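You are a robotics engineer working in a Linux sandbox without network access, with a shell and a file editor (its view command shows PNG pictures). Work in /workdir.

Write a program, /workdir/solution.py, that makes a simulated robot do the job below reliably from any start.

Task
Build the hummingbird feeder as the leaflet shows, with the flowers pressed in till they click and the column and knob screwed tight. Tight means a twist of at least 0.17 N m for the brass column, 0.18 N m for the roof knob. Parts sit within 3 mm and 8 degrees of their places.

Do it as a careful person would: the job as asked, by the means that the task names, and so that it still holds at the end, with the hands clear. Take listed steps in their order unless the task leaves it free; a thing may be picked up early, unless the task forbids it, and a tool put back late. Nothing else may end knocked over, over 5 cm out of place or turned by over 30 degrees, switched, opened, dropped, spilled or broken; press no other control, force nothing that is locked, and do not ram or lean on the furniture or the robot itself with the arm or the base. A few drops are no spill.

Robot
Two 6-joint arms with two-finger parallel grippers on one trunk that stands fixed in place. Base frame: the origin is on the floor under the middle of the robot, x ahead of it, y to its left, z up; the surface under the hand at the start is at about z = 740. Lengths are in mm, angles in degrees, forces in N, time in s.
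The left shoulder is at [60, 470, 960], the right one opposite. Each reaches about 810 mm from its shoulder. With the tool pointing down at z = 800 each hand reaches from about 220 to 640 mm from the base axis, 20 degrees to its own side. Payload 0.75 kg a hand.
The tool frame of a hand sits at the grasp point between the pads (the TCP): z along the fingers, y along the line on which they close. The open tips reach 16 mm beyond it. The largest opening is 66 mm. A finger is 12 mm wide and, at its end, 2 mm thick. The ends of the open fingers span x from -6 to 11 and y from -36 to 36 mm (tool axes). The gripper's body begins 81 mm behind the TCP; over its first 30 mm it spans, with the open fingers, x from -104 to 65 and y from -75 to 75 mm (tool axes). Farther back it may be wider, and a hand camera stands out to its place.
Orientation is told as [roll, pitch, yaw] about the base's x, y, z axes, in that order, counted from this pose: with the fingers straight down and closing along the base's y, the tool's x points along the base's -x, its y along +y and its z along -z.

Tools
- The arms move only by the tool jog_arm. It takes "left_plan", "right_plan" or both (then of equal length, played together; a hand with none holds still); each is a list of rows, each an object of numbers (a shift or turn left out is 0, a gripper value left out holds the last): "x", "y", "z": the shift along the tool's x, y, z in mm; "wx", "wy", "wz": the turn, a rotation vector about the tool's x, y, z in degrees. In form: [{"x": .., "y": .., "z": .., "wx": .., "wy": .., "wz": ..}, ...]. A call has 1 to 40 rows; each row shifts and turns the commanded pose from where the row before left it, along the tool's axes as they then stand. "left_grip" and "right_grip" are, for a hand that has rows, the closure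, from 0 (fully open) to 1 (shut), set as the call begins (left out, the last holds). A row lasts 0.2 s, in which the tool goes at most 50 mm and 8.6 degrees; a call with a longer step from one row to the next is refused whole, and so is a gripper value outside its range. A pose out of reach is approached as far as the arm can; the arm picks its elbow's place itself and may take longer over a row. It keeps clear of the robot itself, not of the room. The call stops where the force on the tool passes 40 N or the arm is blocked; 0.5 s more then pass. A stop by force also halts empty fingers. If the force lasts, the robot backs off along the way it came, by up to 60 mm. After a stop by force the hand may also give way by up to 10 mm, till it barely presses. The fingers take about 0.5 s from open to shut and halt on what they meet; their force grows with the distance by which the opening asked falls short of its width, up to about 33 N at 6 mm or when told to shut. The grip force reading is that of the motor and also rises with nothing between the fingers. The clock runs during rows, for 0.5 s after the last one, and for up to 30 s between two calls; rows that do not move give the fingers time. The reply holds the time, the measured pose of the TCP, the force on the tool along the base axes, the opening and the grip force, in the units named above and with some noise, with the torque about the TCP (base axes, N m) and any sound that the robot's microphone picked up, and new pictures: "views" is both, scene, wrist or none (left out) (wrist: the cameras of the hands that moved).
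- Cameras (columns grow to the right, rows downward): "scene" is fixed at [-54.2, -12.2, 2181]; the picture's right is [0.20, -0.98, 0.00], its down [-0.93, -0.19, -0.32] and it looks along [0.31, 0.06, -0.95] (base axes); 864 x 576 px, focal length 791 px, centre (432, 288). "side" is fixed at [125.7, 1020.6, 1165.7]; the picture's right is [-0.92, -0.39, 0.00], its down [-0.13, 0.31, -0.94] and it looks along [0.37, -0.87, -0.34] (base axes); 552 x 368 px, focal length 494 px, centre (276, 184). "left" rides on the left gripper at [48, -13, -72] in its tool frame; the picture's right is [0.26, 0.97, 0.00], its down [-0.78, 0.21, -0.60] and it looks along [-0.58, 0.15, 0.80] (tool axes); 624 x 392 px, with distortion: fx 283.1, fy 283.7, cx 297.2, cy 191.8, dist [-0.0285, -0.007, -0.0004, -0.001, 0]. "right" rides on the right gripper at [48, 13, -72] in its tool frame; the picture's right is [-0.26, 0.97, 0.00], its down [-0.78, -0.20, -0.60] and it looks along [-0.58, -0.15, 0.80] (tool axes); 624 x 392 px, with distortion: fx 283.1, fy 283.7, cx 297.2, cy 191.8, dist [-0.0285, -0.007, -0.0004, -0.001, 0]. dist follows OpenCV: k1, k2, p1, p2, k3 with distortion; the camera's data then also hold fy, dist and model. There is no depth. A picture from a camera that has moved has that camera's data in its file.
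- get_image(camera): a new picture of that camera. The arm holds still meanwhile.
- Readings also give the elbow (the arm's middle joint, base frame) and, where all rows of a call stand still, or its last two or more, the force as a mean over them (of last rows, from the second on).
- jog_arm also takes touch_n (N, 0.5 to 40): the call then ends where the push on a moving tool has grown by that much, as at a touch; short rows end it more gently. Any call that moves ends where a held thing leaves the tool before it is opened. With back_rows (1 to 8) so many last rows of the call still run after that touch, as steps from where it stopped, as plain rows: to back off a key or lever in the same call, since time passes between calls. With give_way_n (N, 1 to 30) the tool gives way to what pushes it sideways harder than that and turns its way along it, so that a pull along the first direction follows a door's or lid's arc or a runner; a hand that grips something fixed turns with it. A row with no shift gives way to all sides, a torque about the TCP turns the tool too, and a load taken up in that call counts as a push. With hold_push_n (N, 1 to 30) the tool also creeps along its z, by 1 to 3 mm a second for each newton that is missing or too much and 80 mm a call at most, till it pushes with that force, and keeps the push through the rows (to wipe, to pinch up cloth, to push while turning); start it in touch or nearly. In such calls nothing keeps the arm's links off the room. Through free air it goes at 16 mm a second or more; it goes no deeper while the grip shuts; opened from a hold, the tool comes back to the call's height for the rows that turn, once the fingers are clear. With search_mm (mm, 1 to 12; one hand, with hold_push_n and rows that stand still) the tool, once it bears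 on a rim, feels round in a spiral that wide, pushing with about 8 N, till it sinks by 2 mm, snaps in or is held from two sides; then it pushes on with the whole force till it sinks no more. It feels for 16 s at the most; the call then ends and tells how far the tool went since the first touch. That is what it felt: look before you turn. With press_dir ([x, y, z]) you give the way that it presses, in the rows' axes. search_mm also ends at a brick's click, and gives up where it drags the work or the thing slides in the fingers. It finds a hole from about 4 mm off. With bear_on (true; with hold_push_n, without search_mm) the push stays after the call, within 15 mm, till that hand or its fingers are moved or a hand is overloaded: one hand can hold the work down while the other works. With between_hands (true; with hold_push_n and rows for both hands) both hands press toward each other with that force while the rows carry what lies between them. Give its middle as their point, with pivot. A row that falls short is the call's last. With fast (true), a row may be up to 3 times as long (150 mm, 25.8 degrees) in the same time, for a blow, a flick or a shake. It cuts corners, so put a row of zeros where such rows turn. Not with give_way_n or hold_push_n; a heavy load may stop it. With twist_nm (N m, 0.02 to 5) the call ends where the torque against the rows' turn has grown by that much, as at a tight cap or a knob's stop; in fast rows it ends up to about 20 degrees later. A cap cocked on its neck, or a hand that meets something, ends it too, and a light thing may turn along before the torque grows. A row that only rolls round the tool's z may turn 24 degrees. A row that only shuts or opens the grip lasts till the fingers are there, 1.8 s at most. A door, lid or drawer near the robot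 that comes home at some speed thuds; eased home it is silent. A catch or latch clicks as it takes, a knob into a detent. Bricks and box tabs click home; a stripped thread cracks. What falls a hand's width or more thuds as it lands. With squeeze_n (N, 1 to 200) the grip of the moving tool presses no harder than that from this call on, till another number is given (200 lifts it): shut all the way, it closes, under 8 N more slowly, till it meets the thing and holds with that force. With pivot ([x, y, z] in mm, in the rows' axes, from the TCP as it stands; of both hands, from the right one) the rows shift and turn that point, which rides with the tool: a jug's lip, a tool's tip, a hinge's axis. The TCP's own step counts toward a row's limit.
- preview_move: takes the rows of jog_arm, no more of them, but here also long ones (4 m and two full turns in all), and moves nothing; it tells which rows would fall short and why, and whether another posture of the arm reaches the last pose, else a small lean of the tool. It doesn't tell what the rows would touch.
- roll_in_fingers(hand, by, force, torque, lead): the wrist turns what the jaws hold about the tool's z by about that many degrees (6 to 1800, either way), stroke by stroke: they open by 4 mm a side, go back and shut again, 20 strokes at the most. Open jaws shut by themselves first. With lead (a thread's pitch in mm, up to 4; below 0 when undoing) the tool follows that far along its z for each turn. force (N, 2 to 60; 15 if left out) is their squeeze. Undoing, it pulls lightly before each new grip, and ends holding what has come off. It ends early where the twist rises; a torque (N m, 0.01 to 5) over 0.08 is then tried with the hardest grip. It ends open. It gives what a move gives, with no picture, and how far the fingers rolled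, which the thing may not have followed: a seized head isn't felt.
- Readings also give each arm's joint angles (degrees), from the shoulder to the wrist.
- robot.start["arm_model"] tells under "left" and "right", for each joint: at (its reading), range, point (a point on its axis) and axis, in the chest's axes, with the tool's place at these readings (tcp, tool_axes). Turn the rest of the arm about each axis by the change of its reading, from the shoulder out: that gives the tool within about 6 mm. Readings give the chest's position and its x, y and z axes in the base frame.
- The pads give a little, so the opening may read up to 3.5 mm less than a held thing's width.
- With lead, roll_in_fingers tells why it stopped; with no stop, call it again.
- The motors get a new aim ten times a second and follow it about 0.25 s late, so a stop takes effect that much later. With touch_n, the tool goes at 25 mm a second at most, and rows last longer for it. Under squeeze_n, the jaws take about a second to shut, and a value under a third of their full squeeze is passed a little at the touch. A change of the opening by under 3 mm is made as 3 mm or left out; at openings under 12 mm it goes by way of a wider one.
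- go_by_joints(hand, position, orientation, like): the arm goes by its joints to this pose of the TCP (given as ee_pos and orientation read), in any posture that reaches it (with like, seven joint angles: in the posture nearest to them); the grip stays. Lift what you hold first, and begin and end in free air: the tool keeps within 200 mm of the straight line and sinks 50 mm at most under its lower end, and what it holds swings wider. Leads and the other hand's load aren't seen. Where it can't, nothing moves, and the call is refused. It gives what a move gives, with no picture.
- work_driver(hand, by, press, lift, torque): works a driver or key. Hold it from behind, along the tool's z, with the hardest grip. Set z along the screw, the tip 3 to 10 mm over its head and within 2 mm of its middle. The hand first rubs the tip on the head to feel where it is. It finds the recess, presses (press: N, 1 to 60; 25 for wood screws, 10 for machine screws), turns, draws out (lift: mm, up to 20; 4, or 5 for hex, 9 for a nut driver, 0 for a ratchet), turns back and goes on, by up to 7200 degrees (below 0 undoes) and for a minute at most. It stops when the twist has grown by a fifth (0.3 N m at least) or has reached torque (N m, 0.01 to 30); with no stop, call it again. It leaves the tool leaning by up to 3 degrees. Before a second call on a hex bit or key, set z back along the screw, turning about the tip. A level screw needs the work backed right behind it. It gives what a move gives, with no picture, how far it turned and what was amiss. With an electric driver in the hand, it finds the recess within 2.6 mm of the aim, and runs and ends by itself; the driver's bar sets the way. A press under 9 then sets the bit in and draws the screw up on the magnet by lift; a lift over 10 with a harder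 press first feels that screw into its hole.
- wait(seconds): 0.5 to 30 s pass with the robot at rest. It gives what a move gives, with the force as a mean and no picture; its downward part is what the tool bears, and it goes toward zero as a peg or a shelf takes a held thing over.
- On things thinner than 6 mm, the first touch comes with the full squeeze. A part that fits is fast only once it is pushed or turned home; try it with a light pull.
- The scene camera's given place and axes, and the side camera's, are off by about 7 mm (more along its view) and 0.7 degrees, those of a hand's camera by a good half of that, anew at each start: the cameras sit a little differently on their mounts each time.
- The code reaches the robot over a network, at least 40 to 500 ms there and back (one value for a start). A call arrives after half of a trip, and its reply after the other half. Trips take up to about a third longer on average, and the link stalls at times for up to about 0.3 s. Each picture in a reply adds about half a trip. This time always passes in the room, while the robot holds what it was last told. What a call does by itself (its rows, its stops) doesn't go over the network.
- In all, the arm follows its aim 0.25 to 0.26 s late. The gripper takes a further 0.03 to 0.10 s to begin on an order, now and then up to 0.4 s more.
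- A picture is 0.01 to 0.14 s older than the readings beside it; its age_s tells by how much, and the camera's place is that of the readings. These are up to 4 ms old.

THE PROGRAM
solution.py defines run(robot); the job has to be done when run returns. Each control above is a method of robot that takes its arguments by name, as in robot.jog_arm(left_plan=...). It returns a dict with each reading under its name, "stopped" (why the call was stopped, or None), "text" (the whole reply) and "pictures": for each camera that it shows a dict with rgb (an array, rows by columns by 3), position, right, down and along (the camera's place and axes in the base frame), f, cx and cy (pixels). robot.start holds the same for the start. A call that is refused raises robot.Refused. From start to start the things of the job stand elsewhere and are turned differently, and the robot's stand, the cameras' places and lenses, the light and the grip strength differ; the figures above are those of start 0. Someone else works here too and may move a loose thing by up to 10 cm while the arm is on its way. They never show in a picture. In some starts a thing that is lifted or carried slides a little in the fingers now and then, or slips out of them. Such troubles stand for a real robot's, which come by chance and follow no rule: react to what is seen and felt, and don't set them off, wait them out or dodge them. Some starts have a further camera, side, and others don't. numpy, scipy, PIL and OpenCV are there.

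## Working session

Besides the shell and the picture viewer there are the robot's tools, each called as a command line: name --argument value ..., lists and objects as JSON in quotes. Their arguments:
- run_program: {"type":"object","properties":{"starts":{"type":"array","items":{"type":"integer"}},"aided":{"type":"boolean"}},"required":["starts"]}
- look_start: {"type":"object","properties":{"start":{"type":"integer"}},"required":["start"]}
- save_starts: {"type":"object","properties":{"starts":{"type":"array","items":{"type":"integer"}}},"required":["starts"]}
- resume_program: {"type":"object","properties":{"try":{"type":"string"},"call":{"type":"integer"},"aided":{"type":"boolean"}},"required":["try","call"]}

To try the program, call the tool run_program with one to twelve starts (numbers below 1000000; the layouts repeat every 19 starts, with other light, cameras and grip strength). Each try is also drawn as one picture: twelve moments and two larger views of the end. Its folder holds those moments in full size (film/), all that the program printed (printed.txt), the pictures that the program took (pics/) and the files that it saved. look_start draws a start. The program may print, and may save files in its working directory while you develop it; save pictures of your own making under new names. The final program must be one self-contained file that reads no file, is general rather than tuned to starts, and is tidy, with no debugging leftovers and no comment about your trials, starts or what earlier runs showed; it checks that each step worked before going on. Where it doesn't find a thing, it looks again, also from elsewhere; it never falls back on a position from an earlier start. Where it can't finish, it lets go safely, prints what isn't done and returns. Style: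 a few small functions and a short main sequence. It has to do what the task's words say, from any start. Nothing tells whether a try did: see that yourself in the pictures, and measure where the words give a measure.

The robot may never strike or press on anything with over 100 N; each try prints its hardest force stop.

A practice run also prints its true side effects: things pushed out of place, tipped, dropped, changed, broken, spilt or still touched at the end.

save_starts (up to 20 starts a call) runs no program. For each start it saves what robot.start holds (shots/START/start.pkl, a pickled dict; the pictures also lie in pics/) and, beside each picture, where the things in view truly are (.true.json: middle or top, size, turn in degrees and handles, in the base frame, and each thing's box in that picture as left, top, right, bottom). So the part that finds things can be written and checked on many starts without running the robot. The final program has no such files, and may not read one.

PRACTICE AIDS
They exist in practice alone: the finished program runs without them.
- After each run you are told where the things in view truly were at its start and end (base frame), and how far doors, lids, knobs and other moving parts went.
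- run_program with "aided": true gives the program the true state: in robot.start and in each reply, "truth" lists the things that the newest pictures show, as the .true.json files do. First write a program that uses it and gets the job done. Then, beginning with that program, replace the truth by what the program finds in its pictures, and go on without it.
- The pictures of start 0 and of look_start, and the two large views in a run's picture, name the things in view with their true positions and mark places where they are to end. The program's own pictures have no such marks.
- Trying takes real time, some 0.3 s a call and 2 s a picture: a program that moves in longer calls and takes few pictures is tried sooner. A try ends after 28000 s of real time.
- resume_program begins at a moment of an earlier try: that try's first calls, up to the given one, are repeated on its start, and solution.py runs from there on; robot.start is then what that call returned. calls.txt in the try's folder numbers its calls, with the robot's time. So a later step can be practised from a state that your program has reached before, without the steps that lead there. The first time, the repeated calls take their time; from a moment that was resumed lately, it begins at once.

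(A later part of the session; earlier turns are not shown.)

```bash
cd /workdir; cat src/a_geometry.py src/b_vision.py
```

```text
"""Builds the hummingbird feeder with two arms. Lengths are in mm, angles in degrees, poses are 4 x 4 matrices."""
import contextlib
import copy
import functools
import itertools
import operator

import cv2
import numpy as np
from numpy.linalg import inv, norm
from scipy.ndimage import maximum_filter
from scipy.sparse import coo_matrix
from scipy.sparse.csgraph import connected_components
from scipy.spatial import ConvexHull, cKDTree
from scipy.spatial.transform import Rotation

TABLE = 740.0
UP = np.array([0, 0, 1.0])
HERE = np.eye(4)
DOWN = np.diag([-1.0, 1, -1, 1])
first = operator.itemgetter(0)


class Trouble(Exception):
    """A step did not work."""


class NoWay(Trouble):
    """A move was not begun."""


MISHAPS = Trouble, ValueError, IndexError, cv2.error  # the last three come from pictures that show nothing to go by


# ---------------------------------------------------------------- poses

def pose(shift=(0, 0, 0), turn=(0, 0, 0)):
    """The pose made of a shift and a rotation vector or matrix."""
    T = np.eye(4)
    T[:3, :3] = Rotation.from_rotvec(turn, degrees=True).as_matrix() if np.ndim(turn) == 1 else turn
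    T[:3, 3] = shift
    return T


def spin(axis, angle):
    """The turn about the x, y or z axis."""
    i, j = {'x': (1, 2), 'y': (2, 0), 'z': (0, 1)}[axis]
    T = np.eye(4)
    T[i, i] = T[j, j] = np.cos(np.radians(angle))
    T[j, i] = np.sin(np.radians(angle))
    T[i, j] = -T[j, i]
    return T


def lift(height):
    return pose(UP * height)


def twist(T):
    """The shift and the rotation vector of a pose, as six numbers."""
    return np.r_[T[:3, 3], Rotation.from_matrix(T[:3, :3]).as_rotvec(degrees=True)]


def untwist(x):
    return pose(x[:3], x[3:])


def apply(T, points):
    return np.asarray(points) @ T[:3, :3].T + T[:3, 3]


def unit(v):
    return v / (norm(v, axis=-1, keepdims=True) + 1e-12)


def wrap(angle, period=360):
    return (angle + period / 2) % period - period / 2


def bearing(v):
    return np.degrees(np.arctan2(v[1], v[0]))


def lean(T):
    """The angle between a pose's z axis and the vertical."""
    return np.degrees(np.arccos(np.clip(T[2, 2], -1, 1)))


def between(A, B, step=10.0):
    """Poses along the straight way from A to B."""
    x = twist(inv(A) @ B)
    n = int(max(norm(x[:3]) / step, norm(x[3:]) / 4)) + 1
    return [A @ untwist(x * k / n) for k in range(1, n + 1)]


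# ---------------------------------------------------------------- shapes

def ring(radius, z, n, at=(0, 0)):
    a = (np.arange(n) + .5) * 2 * np.pi / n
    return np.c_[at[0] + radius * np.cos(a), at[1] + radius * np.sin(a), np.full(n, float(z))]


def line(a, b, n):
    """Points of a straight edge, each with its direction."""
    return np.c_[a + np.outer((np.arange(n) + .5) / n, b - a), np.tile(unit(b - a), (n, 1))]


class Lump:
    """A convex body, perhaps with a hole, that hides what lies behind it."""

    def __init__(self, corners, hole=None):
        planes = ConvexHull(corners).equations
        self.planes = planes[np.unique(planes.round(4), axis=0, return_index=True)[1]]
        self.hole = hole
        self.fixed = np.zeros((0, 6))

    def edges(self, eye):
        return self.fixed

    def span(self, points, rays, grow):
        """How far along each ray it enters and leaves the body."""
        room = grow - (points @ self.planes[:, :3].T + self.planes[:, 3])
        rate = rays @ self.planes[:, :3].T
        t = room / np.where(np.abs(rate) < 1e-9, 1e-9, rate)
        return np.where(rate <= -1e-9, t, -1e9).max(1), np.where(rate > -1e-9, t, 1e9).min(1)


class Solid(Lump):
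    """An upright cone or prism. `show` names the edges to look for: bottom rim, top rim, walls."""

    def __init__(self, r0, z0, r1, z1, show='btw', sides=0, at=(0, 0), hole=None):
        self.ends, self.at, self.contour = ((r0, z0), (r1, z1)), np.array(at, float), 'w' in show and not sides
        corner = 1 / np.cos(np.pi / sides) if sides else 1
        low, high = (ring(r * corner, z, sides or 24, at) for r, z in self.ends)
        super().__init__(np.r_[low, high], hole)
        edges = [self.fixed] + ([hole.fixed] if hole else [])
        for rim, corners, (r, z) in zip('bt', (low, high), self.ends):
            if rim in show and sides:
                edges += [line(a, b, 2 + int(norm(a - b) / 6)) for a, b in zip(corners, np.roll(corners, 1, 0))]
            elif rim in show:
                n = 10 + int(r * .7)
                edges.append(np.c_[ring(r, z, n, at), np.cross(UP, ring(1, 0, n))])
        if 'w' in show and sides:
            edges += [line(a, b, 2 + int(norm(a - b) / 7)) for a, b in zip(low, high)]
        self.fixed = np.concatenate(edges)
        profile = [(r0, z0), (r1, z1)] + [(0, z1)] * ('t' in show and not hole)
        self.skin = np.concatenate([ring(r, z, 3 + int(r * .9), at) for a, b in zip(profile, profile[1:])
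                                    for r, z in np.linspace(a, b, 2 + int(norm(np.subtract(a, b)) / 9))])
        self.core = ring((r0 + r1) / 4 + (hole.ends[0][0] / 2 if hole else 0), (z0 + z1) / 2, 2 + int(r0 / 3), at)

    def edges(self, eye):
        (r0, z0), (r1, z1) = self.ends
        away = eye[:2] - self.at
        cos = (r0 + (r1 - r0) * (eye[2] - z0) / (z1 - z0)) / (norm(away) + 1e-9)
        if not self.contour or abs(cos) >= 1:
            return self.fixed
        sides = [np.array([np.cos(a), np.sin(a)]) for a in np.radians(bearing(away)) + np.arccos(cos) * np.array([-1, 1])]
        return np.concatenate([self.fixed] + [line(np.r_[self.at + r0 * u, z0], np.r_[self.at + r1 * u, z1], 6) for u in sides])


class Placed:
    """A solid at a pose within a larger shape."""

    def __init__(self, solid, T):
        self.solid, self.pose, self.back = solid, T, inv(T)
        self.hole = solid.hole and Placed(solid.hole, T)
        self.skin, self.core = apply(T, solid.skin), apply(T, solid.core)

    def edges(self, eye):
        edges = self.solid.edges(apply(self.back, eye))
        return np.c_[apply(self.pose, edges[:, :3]), edges[:, 3:] @ self.back[:3, :3]]

    def span(self, points, rays, grow):
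        return self.solid.span(apply(self.back, points), rays @ self.pose[:3, :3], grow)


def hidden(solids, points, eye, grow=-.2):
    """Which points the solids hide from the eye."""
    far = norm(eye - points, axis=1)
    rays = (eye - points) / far[:, None]
    out = np.zeros(len(points), bool)
    for solid in solids:
        enter, leave = solid.span(points, rays, grow)
        enter, leave = np.maximum(enter, .3), np.minimum(leave, far)
        hit = enter < leave
        if solid.hole:
            first, last = solid.hole.span(points, rays, .3 - min(grow, 0))
            hit &= (enter < first) | (leave > last)
        out |= hit
    return out


FINGER = [[(8, 0, 16), (8, 2, 16), (-1, 0, 16), (-1, 2, 16), (19.5, 5.5, -40), (19.5, 26.5, -40), (-29, 7.6, -62), (-29, 30, -62)],
          [(x, y, z) for x, z in ((20, -40), (27, -44), (31, -51), (31, -58), (22, -80), (-20, -80), (-20, -60)) for y in (6.5, 36)]]
FINGER_COLOUR = (89, 83, 74)
FINGER_EDGES = [((8.46, 2.74, 14), (16.35, 19.67, -25), 14), ((7.5, 0, 15.8), (0, -.1, 15.4), 4), ((-2.54, .17, 12), (-23.08, 5.91, -45), 14)]


def both_fingers(points, width):
    return [(np.array(points) + [0, width / 2, 0]) * [1, side, 1] for side in (-1, 1)]


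def finger_lumps(width):
    return [Lump(corners) for piece in FINGER for corners in both_fingers(piece, width)]
from a_geometry import *  # BUILD


# ---------------------------------------------------------------- pictures

def camera_pose(picture):
    axes = np.array([picture['right'], picture['down'], picture['along']]).T
    return pose(picture['position'], Rotation.from_matrix(axes).as_matrix())


class View:
    """A picture of a hand's camera, freed of distortion, with the joint readings that go with it."""

    def __init__(self, arm, picture):
        self.focal, self.middle = np.array([picture['f'], picture['fy']]), np.array([picture['cx'], picture['cy']])
        self.size = np.array(picture['rgb'].shape[1::-1])
        self.lens = K = np.r_[np.c_[np.diag(self.focal), self.middle], [UP]]
        maps = cv2.initUndistortRectifyMap(K, np.array(picture['dist'], float), None, K, self.size.tolist(), cv2.CV_32F)
        self.rgb = cv2.remap(picture['rgb'], *maps, cv2.INTER_CUBIC, borderMode=cv2.BORDER_REPLICATE)
        self.tone = cv2.GaussianBlur(np.sqrt(self.rgb.astype(np.float32) * 255), (0, 0), .6)
        self.arm, self.q = arm, backward(arm.shoulder, camera_pose(picture) @ inv(arm.stated_mount), arm.q)
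        self.fingers, self.other_hand = finger_lumps(arm.width), ([], HERE)  # a hand is its shape and its pose
        self.locate()

    def locate(self):
        self.tool = self.arm.tool(self.q)
        self.camera = self.tool @ self.arm.mount()
        self.eye = self.camera[:3, 3]

    def project(self, points):
        p = (points - self.eye) @ self.camera[:3, :3]
        return p[..., :2] / np.maximum(p[..., 2:], 1) * self.focal + self.middle

    def rays(self, pixels):
        """Directions in the camera's own axes."""
        return unit(np.c_[(pixels - self.middle) / self.focal, np.ones(len(pixels))])

    def sees(self, points, blockers=()):
        pixels = self.project(points)
        free = ((pixels > 4) & (pixels < self.size - 5)).all(1)
        for solids, T in [(self.fingers, self.tool), self.other_hand, *blockers]:
            free[free] = ~hidden(solids, apply(inv(T), points[free]), apply(inv(T), self.eye), grow=1.)
        return free

    def clear(self):
        """1 for the pixels that the hands don't cover, else 0."""
        pixels = np.stack(np.meshgrid(*(np.arange(2., n, 4) for n in self.size)), -1)
        free = self.sees(apply(self.camera, 300 * self.rays(pixels.reshape(-1, 2)))).reshape(pixels.shape[:2])
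        return cv2.erode(cv2.resize(np.float32(free), self.size.tolist(), interpolation=cv2.INTER_NEAREST), np.ones((9, 9)))

    def outline(self, solids, T, blockers=()):
        """The visible edge points of a shape at a pose, with their pixels and their normals in the picture."""
        eye = apply(inv(T), self.eye)
        edges = np.concatenate([solid.edges(eye) for solid in solids])
        edges = edges[~hidden(solids, edges[:, :3], eye)]
        edges = edges[self.sees(apply(T, edges[:, :3]), blockers)]
        pixels, normals = self.normals(edges, T)
        apart = np.unique(pixels // 4 @ [1, 1000], return_index=True)[1]
        return edges[apart, :3], pixels[apart], normals[apart]

    def normals(self, edges, T):
        pixels = self.project(apply(T, edges[:, :3]))
        along = unit(self.project(apply(T, edges[:, :3] + .1 * edges[:, 3:])) - pixels)
        return pixels, np.c_[-along[:, 1], along[:, 0]]

    def slopes(self, pixels, normals, reach):
        """Steps along each normal, and how fast the picture changes at each of them."""
        steps = np.arange(-np.ceil(reach) - 1, np.ceil(reach) + 1.01, .5)
        grid = pixels[:, None] + steps[:, None] * normals[:, None]
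        profile = sum(sample(self.tone, grid + k * normals[:, None, ::-1] * [1, -1]) for k in (-1, 0, 1)) / 3
        return steps[1:-1], norm(profile[:, 2:] - profile[:, :-2], axis=2)

    def nearest_edges(self, pixels, normals, sigma):
        """How far along each normal the likeliest edge of the picture lies, and a weight from 0 to 1."""
        steps, slope = self.slopes(pixels, normals, 2.5 * sigma)
        a, b, c = slope[:, :-2], slope[:, 1:-1], slope[:, 2:]
        peak = (b >= a) & (b > c)
        offset = steps[1:-1] + .25 * (a - c) / np.minimum(a - 2 * b + c, -1e-6) * peak
        weight = peak * b ** 2 / (b ** 2 + 36) * np.exp(-.5 * (offset / sigma) ** 2)
        best = np.arange(len(pixels)), weight.argmax(1)
        return offset[best], weight[best]

    def rates(self, points, pixels, normals, nudged):
        """How far each edge point moves along its normal when the shape takes these poses, each nudged by .01."""
        return np.array([((self.project(apply(T, points)) - pixels) * normals).sum(1) / .01 for T in nudged])


def sample(image, pixels):
    return cv2.remap(image, pixels.astype(np.float32), None, cv2.INTER_LINEAR, borderMode=cv2.BORDER_REPLICATE)


def scan(solids, T, views, moves, blockers=()):
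    """Tries small moves of a shape from the pose T, or from one pose for each view.

    Gives how far the move that meets the most edges stands out, and that move.
    """
    score, count = -1e-6 * norm(moves - HERE, axis=(1, 2)), 5
    for view, start in zip(views, np.broadcast_to(T, (len(views), 4, 4))):
        (points, _, normals), poses = view.outline(solids, start, blockers), moves @ start
        if len(points):
            pixels = view.project(points @ poses[:, :3, :3].transpose(0, 2, 1) + poses[:, None, :3, 3])
            slope = norm(sample(view.tone, pixels + .7 * normals) - sample(view.tone, pixels - .7 * normals), axis=2)
            score += (slope / (slope + 14)).sum(1)
            count += len(points)
    return (score.max() - np.median(score)) / count, moves[score.argmax()]


@functools.cache
def shifts(reach, axes=(0, 1)):
    """A grid of shifts along some axes."""
    steps = np.linspace(-reach, reach, max(21, reach * 4 // 3 + 1))
    moves = np.tile(HERE, (len(steps) ** len(axes), 1, 1))
    moves[:, axes, 3] = list(itertools.product(steps, repeat=len(axes)))
    return moves


def sideways(view, reach):
    """A grid of shifts across a camera's line of sight."""
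    axes = pose(turn=view.camera[:3, :3])
    return axes @ shifts(reach) @ inv(axes)


def adjust(shapes, views, place, spread, sigmas=(3, 2, 1.5, 1, 1), start=0):
    """Finds the numbers x that lay the shapes' edges on those of the pictures; gives the share of edges that match, the same for each shape, and x.

    place(x)[i][k] is the pose of shape k in view i. `spread` tells how far from zero each number may be.
    """
    x, spread = np.zeros(len(spread)) + start, np.array(spread, float)
    for sigma in sigmas:
        poses, nudged = place(x), [place(x + .01 * e) for e in np.eye(len(x))]
        stiffness, pull, matched = np.diag(spread ** -2), -x / spread ** 2, np.zeros((len(shapes), 2))
        for (i, view), (k, solids) in itertools.product(enumerate(views), enumerate(shapes)):
            points, pixels, normals = view.outline(solids, poses[i][k], [other for n, other in enumerate(zip(shapes, poses[i])) if n != k])
            if len(points):
                offset, weight = view.nearest_edges(pixels, normals, sigma)
                rates = view.rates(points, pixels, normals, [other[i][k] for other in nudged]) / sigma
                stiffness, pull = stiffness + rates * weight @ rates.T, pull + rates * weight @ offset / sigma
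                matched[k] += weight.sum(), len(weight)
        x = x + np.linalg.solve(stiffness, pull)
    return matched[:, 0].sum() / (matched[:, 1].sum() + 5), matched[:, 0] / (matched[:, 1] + 5), x


def fit(solids, guess, pivot, views, spread, **options):
    """Fits one shape to the views; gives its score and its pose. The spread is told in the axes of the pivot."""
    offset = inv(pivot) @ guess
    score, _, x = adjust([solids], views, lambda x: [[pivot @ untwist(x) @ offset]] * len(views), spread, **options)
    return score, pivot @ untwist(x) @ offset


# ---------------------------------------------------------------- calibration

ERROR_SPREAD = np.array([1.2, .4, .4, 3.5, 2, 3] + [4, 4, 4, .35, .35, .35] + [3, 3, 3])


def features(view):
    """Directions and descriptors of a picture's distinct spots."""
    keys, marks = cv2.SIFT_create(contrastThreshold=.02).detectAndCompute(cv2.cvtColor(view.rgb, cv2.COLOR_RGB2GRAY), None)
    rays, mount = view.rays(np.array([key.pt for key in keys]) - .25), view.arm.mount()
    free = ~hidden(view.fingers, apply(mount, 300 * rays), mount[:3, 3], grow=4)
    return rays[free], np.sqrt(marks / marks.sum(1, keepdims=True))[free]


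def matches(a, b):
    likeness = a @ b.T
    best, (second, first) = likeness.argmax(1), np.partition(likeness, -2, axis=1)[:, -2:].T
    good = np.flatnonzero((likeness.argmax(0)[best] == np.arange(len(a))) & (1 - first < .6 * (1 - second)))
    return np.c_[good, best[good]]


def descend(residuals, x, spread, scales):
    """Robust least squares, with x drawn toward zero as its spread tells."""
    for scale in scales:
        r = residuals(x)
        rates = np.array([residuals(x + .01 * e) - r for e in np.eye(len(x))]) / .01
        weighted = rates / (scale ** 2 + r ** 2)
        x = x - np.linalg.solve(weighted @ rates.T + np.diag(spread ** -2), weighted @ r + x / spread ** 2)
    return x


def find_fingers(arm, views):
    """Sets a camera's mount by the open fingers, which all its views share; gives their misfit as a function of its errors."""
    still, tones = copy.copy(views[0]), np.array([view.tone for view in views])
    still.tone, variety = np.median(tones, 0), (tones - tones.mean(3, keepdims=True)).std(0)
    edges = np.concatenate([line(*ends, n) for a, b, n in FINGER_EDGES for ends in both_fingers([a, b], 66)])

    def seen(errors):
        still.camera = arm.stated_mount @ untwist(errors)
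        still.eye = still.camera[:3, 3]
        return still.normals(edges, HERE)

    normals = seen(np.zeros(6))[1]
    grid = np.array(list(itertools.product(np.arange(-17, 17.1, .8), np.arange(-17, 17.1, .8), np.arange(-15, 16, 3))))
    pixels = still.project(edges[:, :3] - (grid @ arm.stated_mount[:3, :3].T)[:, None])
    contrast, change = (norm(sample(image, pixels + 3 * normals) - sample(image, pixels - 3 * normals), axis=2) for image in (still.tone, variety))
    errors = np.r_[grid[(np.minimum(contrast, 120) + 4 * change).sum(1).argmax()], 0, 0, 0]
    for sigma in (3, 2, 1.5, 1, 1, 1):
        pixels, normals = seen(errors)
        offset, weight = still.nearest_edges(pixels, normals, sigma)
        misfit = lambda e: (((seen(e)[0] - pixels) * normals).sum(1) - offset) * np.sqrt(weight)
        errors = descend(misfit, errors, ERROR_SPREAD[6:12], [sigma])
    arm.errors[6:12] = errors
    return misfit


def colour_balance(views):
    """The gains that take out a camera's colour cast, as it shows on the grey fingers."""
    seen = np.mean([view.rgb[cv2.dilate(view.clear, np.ones((25, 25))) == 0].mean(0) for view in views], 0)
    return np.float32(unit(np.array(FINGER_COLOUR)) / unit(seen))


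def calibrate(arms, views):
    """Finds the errors of the joint readings, camera mounts and shoulders from spots that several pictures share."""
    misfits = [find_fingers(arm, [view for view in views if view.arm is arm]) for arm in arms]
    rays, marks = zip(*map(features, views))
    begins = np.cumsum([0] + [len(r) for r in rays])
    rays, owner = np.concatenate(rays), np.repeat(np.arange(len(views)), np.diff(begins))
    pairs = (matches(marks[i], marks[j]) + begins[[i, j]] for i, j in itertools.combinations(range(len(views)), 2))
    pairs = np.concatenate([p for p in pairs if len(p) >= 15])

    def sight(x):
        for arm, errors in zip(arms, x.reshape(2, -1)):
            arm.errors = errors
        cameras = np.array([view.arm.tool(view.q) @ view.arm.mount() for view in views])[owner]
        return cameras[:, :3, 3], np.einsum('nij,nj->ni', cameras[:, :3, :3], rays)

    def pair_gaps(x):
        eyes, lines = sight(x)
        a, b = (np.cross(eyes[pairs[:, 1]] - eyes[pairs[:, 0]], lines[k]) for k in pairs.T)
        return views[0].focal[0] * (a * lines[pairs[:, 1]]).sum(1) / np.sqrt((a * a + b * b).sum(1))

    def track_gaps(x):
        eyes, lines = (a[used] for a in sight(x))
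        across = np.eye(3) - lines[:, :, None] * lines[:, None]
        spots = np.linalg.solve((gather @ across.reshape(-1, 9)).reshape(-1, 3, 3) + 1e-9 * np.eye(3),
                                (gather @ np.einsum('nij,nj->ni', across, eyes))[..., None])[..., 0]
        return views[0].focal[0] * np.cross(unit(spots[track] - eyes), lines).ravel()

    def with_fingers(gaps):
        return lambda x: np.concatenate([gaps(x)] + [misfit(e[6:12]) for misfit, e in zip(misfits, x.reshape(2, -1))])

    spread = np.tile(ERROR_SPREAD, 2)
    x = descend(with_fingers(pair_gaps), np.concatenate([arm.errors for arm in arms]), spread, np.repeat([30, 20, 12, 8, 5, 3, 2, 1], 2))
    good = pairs[np.abs(pair_gaps(x)) < 1]
    label = connected_components(coo_matrix((np.ones(len(good)), good.T), (len(rays),) * 2), directed=False)[1]
    used = np.flatnonzero(np.bincount(label)[label] >= 3)
    track = np.unique(label[used], return_inverse=True)[1]
    gather = coo_matrix((np.ones(len(used)), (track, np.arange(len(used))))).tocsr()
    gaps = track_gaps(descend(with_fingers(track_gaps), x, spread, [.5] * 5))
    for view in views:
        view.locate()
    for arm in arms:
        arm.balance = colour_balance([view for view in views if view.arm is arm])
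    print('calibration', len(pairs), len(good), len(used), np.median(np.abs(gaps)).round(3))  # DEV
    return len(good) > .25 * len(pairs) and np.median(np.abs(gaps)) < .3


# ---------------------------------------------------------------- the arms' geometry

ELBOW, FOREARM, HAND = np.array([59.55, 0, 300]), 300.0, 199.8
STRETCH = norm(ELBOW) + FOREARM
LOWEST, HIGHEST = np.array([-170, -100, 5, -170, -100, -170]), np.array([170, 67, 173, 170, 121, 170])


def forward(shoulder, q):
    elbow = pose(shoulder, HERE[:3, :3]) @ spin('z', q[0]) @ spin('y', q[1]) @ pose(ELBOW, HERE[:3, :3])
    T = elbow @ spin('y', q[2])
    T[:3, 3] += FOREARM * T[:3, 2]
    T = T @ spin('z', q[3]) @ spin('y', q[4]) @ spin('z', q[5])
    T[:3, 3] += HAND * T[:3, 2]
    return T


def backward(shoulder, T, near):
    """The joint angles for a pose of the tool, with the wrist turned the way that is nearest to `near`."""
    wrist = T[:3, 3] - HAND * T[:3, 2] - shoulder
    far, upper, rake = norm(wrist), norm(ELBOW), np.arctan2(ELBOW[0], ELBOW[2])
    raised = np.arccos(min(1, (upper ** 2 + far ** 2 - FOREARM ** 2) / (2 * upper * far)))
    bent = np.arccos(min(1, (far ** 2 - upper ** 2 - FOREARM ** 2) / (2 * upper * FOREARM)))
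    q = np.r_[bearing(wrist), np.degrees([np.arccos(wrist[2] / far) - raised - rake, bent + rake])]
    M = (spin('z', q[0]) @ spin('y', q[1] + q[2])).T @ T
    q = np.r_[q, bearing(M[:, 2]), lean(M), bearing(M[2, :2] * [-1, 1])]
    flipped = wrap(q * [1, 1, 1, 1, -1, 1] + [0, 0, 0, 180, 0, 180])
    return min(q, flipped, key=lambda option: np.abs(option - near)[3:5].sum())
```

```bash
cd /workdir; cat src/c_arm.py src/d_parts.py
```

```text
from b_vision import *  # BUILD


# ---------------------------------------------------------------- moving an arm

FINE = np.array([.04, .06, .06, .15, .1, .3])  # joint errors too small to chase
STIFFNESS = np.array([2.3, 4.8, 5.5, 1.8, 2.8, .5])  # of the joints, in N m a degree
OPEN = 66.0
PAD = pose([3.5, 0, 8])  # the middle of the gripping pads, in the tool's frame


def box(xs, ys, zs):
    axes = [np.linspace(low, high, 2 + int((high - low) / 22)) for low, high in (xs, ys, zs)]
    return np.array(list(itertools.product(*axes)))


BODY = np.concatenate([box((-30, 34), (-75, 75), (-130, -81)), box((-104, -30), (-25, 25), (-160, -100)),
                       box((34, 68), (-22, 22), (-100, -70)), box((-30, 30), (-35, 35), (-230, -130))])
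FINGER_POINTS = np.concatenate([line(np.array(FINGER[0][k], float), np.array(FINGER[0][k + 4], float), 8)[:, :3] for k in range(4)]
                               + [line(np.array([3.5, 2, 16]), np.array([-5, 28, -50]), 8)[:, :3], *FINGER])


def fingers(width):
    return np.concatenate(both_fingers(FINGER_POINTS, width))


class Arm:
    """One arm: where it truly is, and commands that allow for its joints' friction."""

    def __init__(self, robot, side):
        self.robot, self.side, self.other = robot, side, None
        self.shoulder = np.array([60, 470 if side == 'left' else -470, 960.])
        self.errors = np.zeros(15)  # of the six joints, the camera's mount and the shoulder's place
        self.balance = np.ones(3)  # of the camera's colours
        self.q = self.aim = np.array([0, 0, 90, 0, 90, 0.])
        self.slack = np.zeros(6)
        self.read(robot.start)
        self.forget_aim()
        self.stated_mount = inv(forward(self.shoulder, self.q)) @ camera_pose(robot.start['pictures'][side])
        self.load = self.hold = None  # the part in the hand and its pose in the tool's frame
        self.clicks = 0

    def tool(self, q=None):
        return forward(self.shoulder + self.errors[12:], (self.q if q is None else q) + self.errors[:6])

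    def mount(self):
        return self.stated_mount @ untwist(self.errors[6:12])

    def solve(self, T, near=None):
        return backward(self.shoulder + self.errors[12:], T, self.q if near is None else near) - self.errors[:6]

    def reach_left(self, T):
        return STRETCH - norm(T[:3, 3] - HAND * T[:3, 2] - self.shoulder - self.errors[12:])

    def friction(self, q):
        """How far each joint trails its command."""
        return np.array([.2, max(.4, .003 * (norm(forward(0 * UP, q)[:2, 3]) - 120)), .3, .2, .25, .25])

    def read(self, reply):
        turn = Rotation.from_euler('xyz', reply[self.side + '_orientation'], degrees=True).as_matrix()
        rough = np.delete(reply[self.side + '_joint angles'], 2) * np.where([1, 0, 0, 1, 0, 1], -np.sign(self.shoulder[1]), 1)
        self.note_joints(backward(self.shoulder, pose(reply[self.side + '_ee_pos'], turn) @ DOWN, rough))
        self.width, self.reply = reply[self.side + '_width'], reply

    def note_joints(self, q):
        self.slack, self.q = np.clip(self.slack - (q - self.q), -self.friction(q), self.friction(q)), q

    def call(self, control, **options):
        try:
            reply = getattr(self.robot, control)(**options)
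        except self.robot.Refused as refusal:
            self.forget_aim()
            raise Trouble(f'the robot refused: {refusal}')
        if self.side + '_ee_pos' in reply:
            self.read(reply)
            self.other.read(reply)
        self.robot.note(self, reply)  # DEV
        self.clicks += 'snap' in reply['text'] or 'click' in reply['text']
        return reply

    def forget_aim(self):
        """To be called when the robot has set the command to where the hand is."""
        self.aim, self.slack = self.q, np.zeros(6)

    def rows_to(self, aim):
        """The rows that take the command to these joint angles."""
        A, B = forward(self.shoulder, self.aim), forward(self.shoulder, aim)
        x = twist(inv(A) @ B)
        n = 1 + int(max(norm(x[:3]) / 45, norm(x[3:]) / 8))
        stops = [untwist(x * k / n) for k in range(n + 1)]
        self.aim, self.slack = aim, self.slack + aim - self.aim
        return [dict(zip(('x', 'y', 'z', 'wx', 'wy', 'wz'), twist(inv(C) @ D).tolist())) for C, D in zip(stops, stops[1:])]

    def sag(self):
        """By how much the command leads the joints, other than for friction or for a hard push."""
        force = np.array(self.force())
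        return self.aim - self.q - self.slack + self.yielding(force * (1 - 12 / max(12, norm(force))))

    def rows(self, goals, gain=1.0):
        """The rows that take the joints through these angles, each command leading its goal by the friction."""
        rows, last, lead, sag = [], self.q, self.slack, self.sag()
        for goal in goals:
            way = goal - last
            needed = .8 * self.friction(goal) * np.tanh(way / FINE)
            lead = np.where((np.abs(way) > FINE) & (lead * np.sign(way) > np.abs(needed)), lead, needed)
            rows += self.rows_to(last + gain * way + sag + lead)
            last = goal
        return rows

    def push(self, shift=(0, 0, 0), turn=(0, 0, 0), step=10.0, **options):
        """Shifts and turns the command in the base's axes, however the hand follows."""
        A = self.tool(self.aim)
        B = pose(A[:3, 3] + shift, turn) @ pose(turn=A[:3, :3])
        return self.jog([row for T in between(A, B, step) for row in self.rows_to(self.solve(T, self.aim))], **options)

    def yielding(self, force):
        """By how much the joints' command has to lead for the tip to exert a force."""
        travel = np.array([self.tip(self.tool(self.q + np.degrees(e) / 1000)) for e in np.eye(6)]) - self.tip(self.tool())
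        return travel @ force / STIFFNESS

    def steer(self, aim):
        """Eases the command over to these joint angles."""
        self.jog([row for step in np.linspace(self.aim, aim, 4)[1:] for row in self.rows_to(step)])

    def press(self, force):
        """Presses straight down by so many newtons more."""
        self.steer(self.aim + self.yielding(-force * UP))

    def roll(self, angle, **options):
        """Turns the last joint alone, clockwise as the hand sees it."""
        n = 1 + int(abs(angle) / (12 if options else 22))
        self.aim = self.aim + np.eye(6)[5] * angle
        self.jog([{'wz': float(angle / n)}] * n, **options)

    def force(self):
        return self.reply[self.side + '_wrist_force']

    def squeezing(self):
        return self.reply[self.side + '_finger_force'] > 7

    def twist(self):
        """The torque that resists such a turn."""
        return -forward(self.shoulder, self.q)[:3, 2] @ self.reply[self.side + '_moment']

    def jog(self, rows, opening=None, **options):
        """Plays rows."""
        if opening is not None:
            options[self.side + '_grip'] = float(np.clip(1 - opening / OPEN, 0, 1))
        for k in range(0, len(rows), 40):
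            reply = self.call('jog_arm', **{self.side + '_plan': rows[k:k + 40]}, **options)
            if reply['stopped'] or 'short' in reply['text'] or 'hold_push_n' in options:
                self.robot.remarks(reply) and print('  jog:', self.side, self.robot.remarks(reply)[:260])  # DEV
                self.forget_aim()
            if reply['stopped'] and not {'twist_nm', 'touch_n'} & set(options):
                raise Trouble(f"the {self.side} hand was stopped: {reply['stopped']}")

    def move(self, T, step=30.0, **options):
        """Goes straight to a pose of the tool."""
        goals = [self.q]
        for P in between(self.tool(), T, step):
            goals.append(self.solve(P, goals[-1]))
        return self.jog(self.rows(goals[1:]), **options)

    def tip(self, T):
        """Where the load's origin, or else the middle of the pads, is with the tool at T."""
        return (T @ (self.hold if self.load else PAD))[:3, 3]

    def miss(self, T):
        """The shift of the tip and the turn, in the base's axes, by which the tool is off a pose."""
        now = self.tool()
        return np.r_[self.tip(now) - self.tip(T), twist(now @ inv(T))[3:]]

    def settle(self, T, across=.8, height=2.0, tries=6):
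        """Corrects until the tip is this near to its place, or until something is in the way; returns the miss."""
        start = self.tool(self.aim)[:3, 3] - self.tool()[:3, 3]
        for _ in range(tries):
            miss = self.miss(T)
            near = norm(miss[:2]) < across and abs(miss[2]) < height and norm(miss[3:]) < across + .3
            landed = miss[2] > height and self.force()[2] > 9
            if near or landed or norm(self.tool(self.aim)[:3, 3] - self.tool()[:3, 3] - start) > 22 and norm(miss[:3]) > 2:
                break
            self.jog(self.rows([self.solve(T)], gain=.75))
        return self.miss(T)[:3]

    def grip(self, opening, squeeze=200):
        self.jog([{}], opening=opening, squeeze_n=squeeze)

    def look(self):
        view = View(self, self.call('get_image', camera=self.side)['pictures'][self.side])
        view.other_hand = finger_lumps(self.other.width) + [Lump(BODY)], self.other.tool()
        self.note_joints(view.q)
        return view

    def points(self, q, whole=True):
        """Points all over the forearm and the hand, in the base frame; the whole includes the fingers and the load."""
        T = self.tool(q)
        elbow = self.shoulder + apply(spin('z', q[0]) @ spin('y', q[1]), ELBOW)
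        points = [apply(T, BODY), line(elbow, apply(T, -HAND * UP), 8)[:, :3] - 25 * UP]
        if whole:
            points += [apply(T, fingers(self.width))]
            points += [apply(T @ self.hold, self.load.kind.skin)] if self.load else []
        return np.concatenate(points)
from c_arm import *  # BUILD


# ---------------------------------------------------------------- the parts

class Kind:
    """A sort of part: its shape (origin in the middle of the underside), symmetry, colour, the height and width at
    which it is gripped, the tilts at which it can lie, and the turns that bring a pair of its faces across y."""

    def __init__(self, name, solids, sides, colour, grip, width, tilts=(0,), faces=None):
        self.name, self.solids, self.sides, self.colour = name, solids, sides, np.array(colour, float)
        self.grip, self.width, self.tilts = grip, width, tilts
        self.faces = faces or np.arange(0, 360, 360 / (sides or 24))
        self.lying = next((tilt for tilt in tilts if tilt), 0)
        self.skin, self.core = np.concatenate([solid.skin for solid in solids]), np.concatenate([solid.core for solid in solids])
        self.height, self.radius = self.skin[:, 2].max(), norm(self.skin[:, :2], axis=1).max()
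        self.small = self.radius < 20

    def with_flower(self, port):
        solids = [Solid(8, 5, 8, 17, '', at=port), Solid(14, 17, 14, 20, '', at=port)]
        return Kind(self.name, self.solids + solids, self.sides, self.colour, self.grip, self.width)

    def resting(self, tilt, yaw):
        """A pose on the table, with the middle of the part over the origin."""
        T = spin('z', yaw) @ spin('y', tilt) @ lift(-self.height / 2)
        return lift(TABLE - apply(T, self.skin)[:, 2].min()) @ T


def hub(bottom, top):
    return Solid(13, bottom, 13, top, 'tw', 4, hole=Solid(6.6, -1, 6.6, top, 't', 4))


def cup(radius, bottom, top):
    return Solid(radius, bottom, radius, top, 'bt', hole=Solid(radius - 3.2, 4.5, radius - 3.2, top, 't'))


def petal(at):
    solid = Solid(5.4, 24, 4.3, 26.6, 'bt', at=at)
    solid.fixed = solid.fixed[(solid.fixed[:, :2] - at) @ at > 0]
    return solid


PORTS = [(43, 0), (0, 43), (-43, 0), (0, -43)]
SPOKES = [Placed(Solid(2.5, 13, 2.5, 72, 'w', 4), lift(2.3) @ spin('z', angle) @ spin('y', 90)) for angle in (0, 90, 180, 270)]
POST, STUD = 152, 169.5
FOOT = Kind('foot', [Solid(59.6, 0, 59.6, 11.5, 'bt'), Solid(6, 11.5, 6, POST, 'tw', 4), Solid(3.6, POST, 3.6, STUD, 'tw')], 4, (58, 82, 29), 102, 12)
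MOAT = Kind('ant moat', [Solid(35, 0, 35, 3.8, ''), cup(40, 3.8, 18), hub(4, 34)], 4, (14, 45, 58), 28, 26)
SPACER = Kind('spacer', [Solid(15, 0, 15, 34, hole=Solid(8.8, -1, 8.8, 34, 't'))], 0, (150, 110, 40), 26, 30, (0, 90))
PERCH = Kind('perch ring', [Solid(78.5, 2.5, 78.5, 3, 't', hole=Solid(72.3, -1, 72.3, 3, 't')), hub(0, 20), *SPOKES], 4, (40, 32, 14), 16, 26)
BASIN = Kind('basin', [cup(61.4, 0, 28), hub(4, 28)], 4, (152, 127, 80), 22, 26)
COVER = Kind('cover', [Solid(63, 0, 63, 5, 'bt'), hub(5, 20)] + [Solid(4.5, 2, 4.5, 5, 't', at=at) for at in PORTS], 4, (186, 44, 10), 16, 26)
ROOF = Kind('roof', [Solid(67.7, 0, 67.7, 3, 'bt'), Solid(67.7, 3, 13, 21, ''), Solid(13, 21, 13, 34, hole=Solid(4.5, 0, 4.5, 34, 't'))], 0, (48, 132, 63), 31, 26)
FLOWER = Kind('flower', [Solid(3.6, 0, 3.6, 12, 'bw'), Solid(8, 12, 8, 24, 'bw'), *map(petal, ring(9, 0, 6)[:, :2]),
                         Solid(4, 26, 4, 27, 't', hole=Solid(1.5, 26, 1.5, 27, 't'))], 6, (225, 168, 42), 25, 27, (0, 65, 180), range(15, 360, 30))
COLUMN = Kind('column', [Solid(11, 0, 11, 56, sides=6), Solid(4, 0, 4, 9, 'b'), Solid(3.5, 56, 3.3, 83.3, 'tw')], 6, (180, 120, 8), 27, 23, (90, 0), range(30, 360, 60))
KNOB = Kind('knob', [Solid(8.8, 0, 8.8, 6, 'bw'), Solid(13.2, 6, 13.2, 17, sides=8), Solid(13.2, 17, 1.9, 30, 't', 8)], 8, (200, 46, 20), 14, 27, (0, 90, 139))
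KINDS = [FOOT, MOAT, PERCH, BASIN, COVER, ROOF, SPACER, COLUMN, KNOB] + 4 * [FLOWER]


class Part:
    def __init__(self, kind, T):
        self.kind, self.pose = kind, T
        self.level = 0  # its height in the feeder
        self.handle = None  # the height and width of a place to grip other than the usual one

    @contextlib.contextmanager
    def held_at(self, *handle):
        self.handle = handle
        try:
            yield
        finally:
            self.handle = None

    @property
    def upturned(self):
        return self.kind is FLOWER and lean(self.pose) > 160

    @property
    def grip(self):
        return self.handle[0] if self.handle else 11 if self.upturned else self.kind.grip

    @property
    def width(self):
        return self.handle[1] if self.handle else 15 if self.upturned else self.kind.width

    def grasp(self, tilt):
        """A pose of the tool in the part's frame, with the fingers closing along y."""
        return lift(self.grip) @ spin('y', -tilt) @ DOWN @ inv(PAD)

    def points(self):
        return apply(self.pose, self.kind.skin)

    def middle(self):
        return apply(self.pose, UP * self.kind.height / 2)
```

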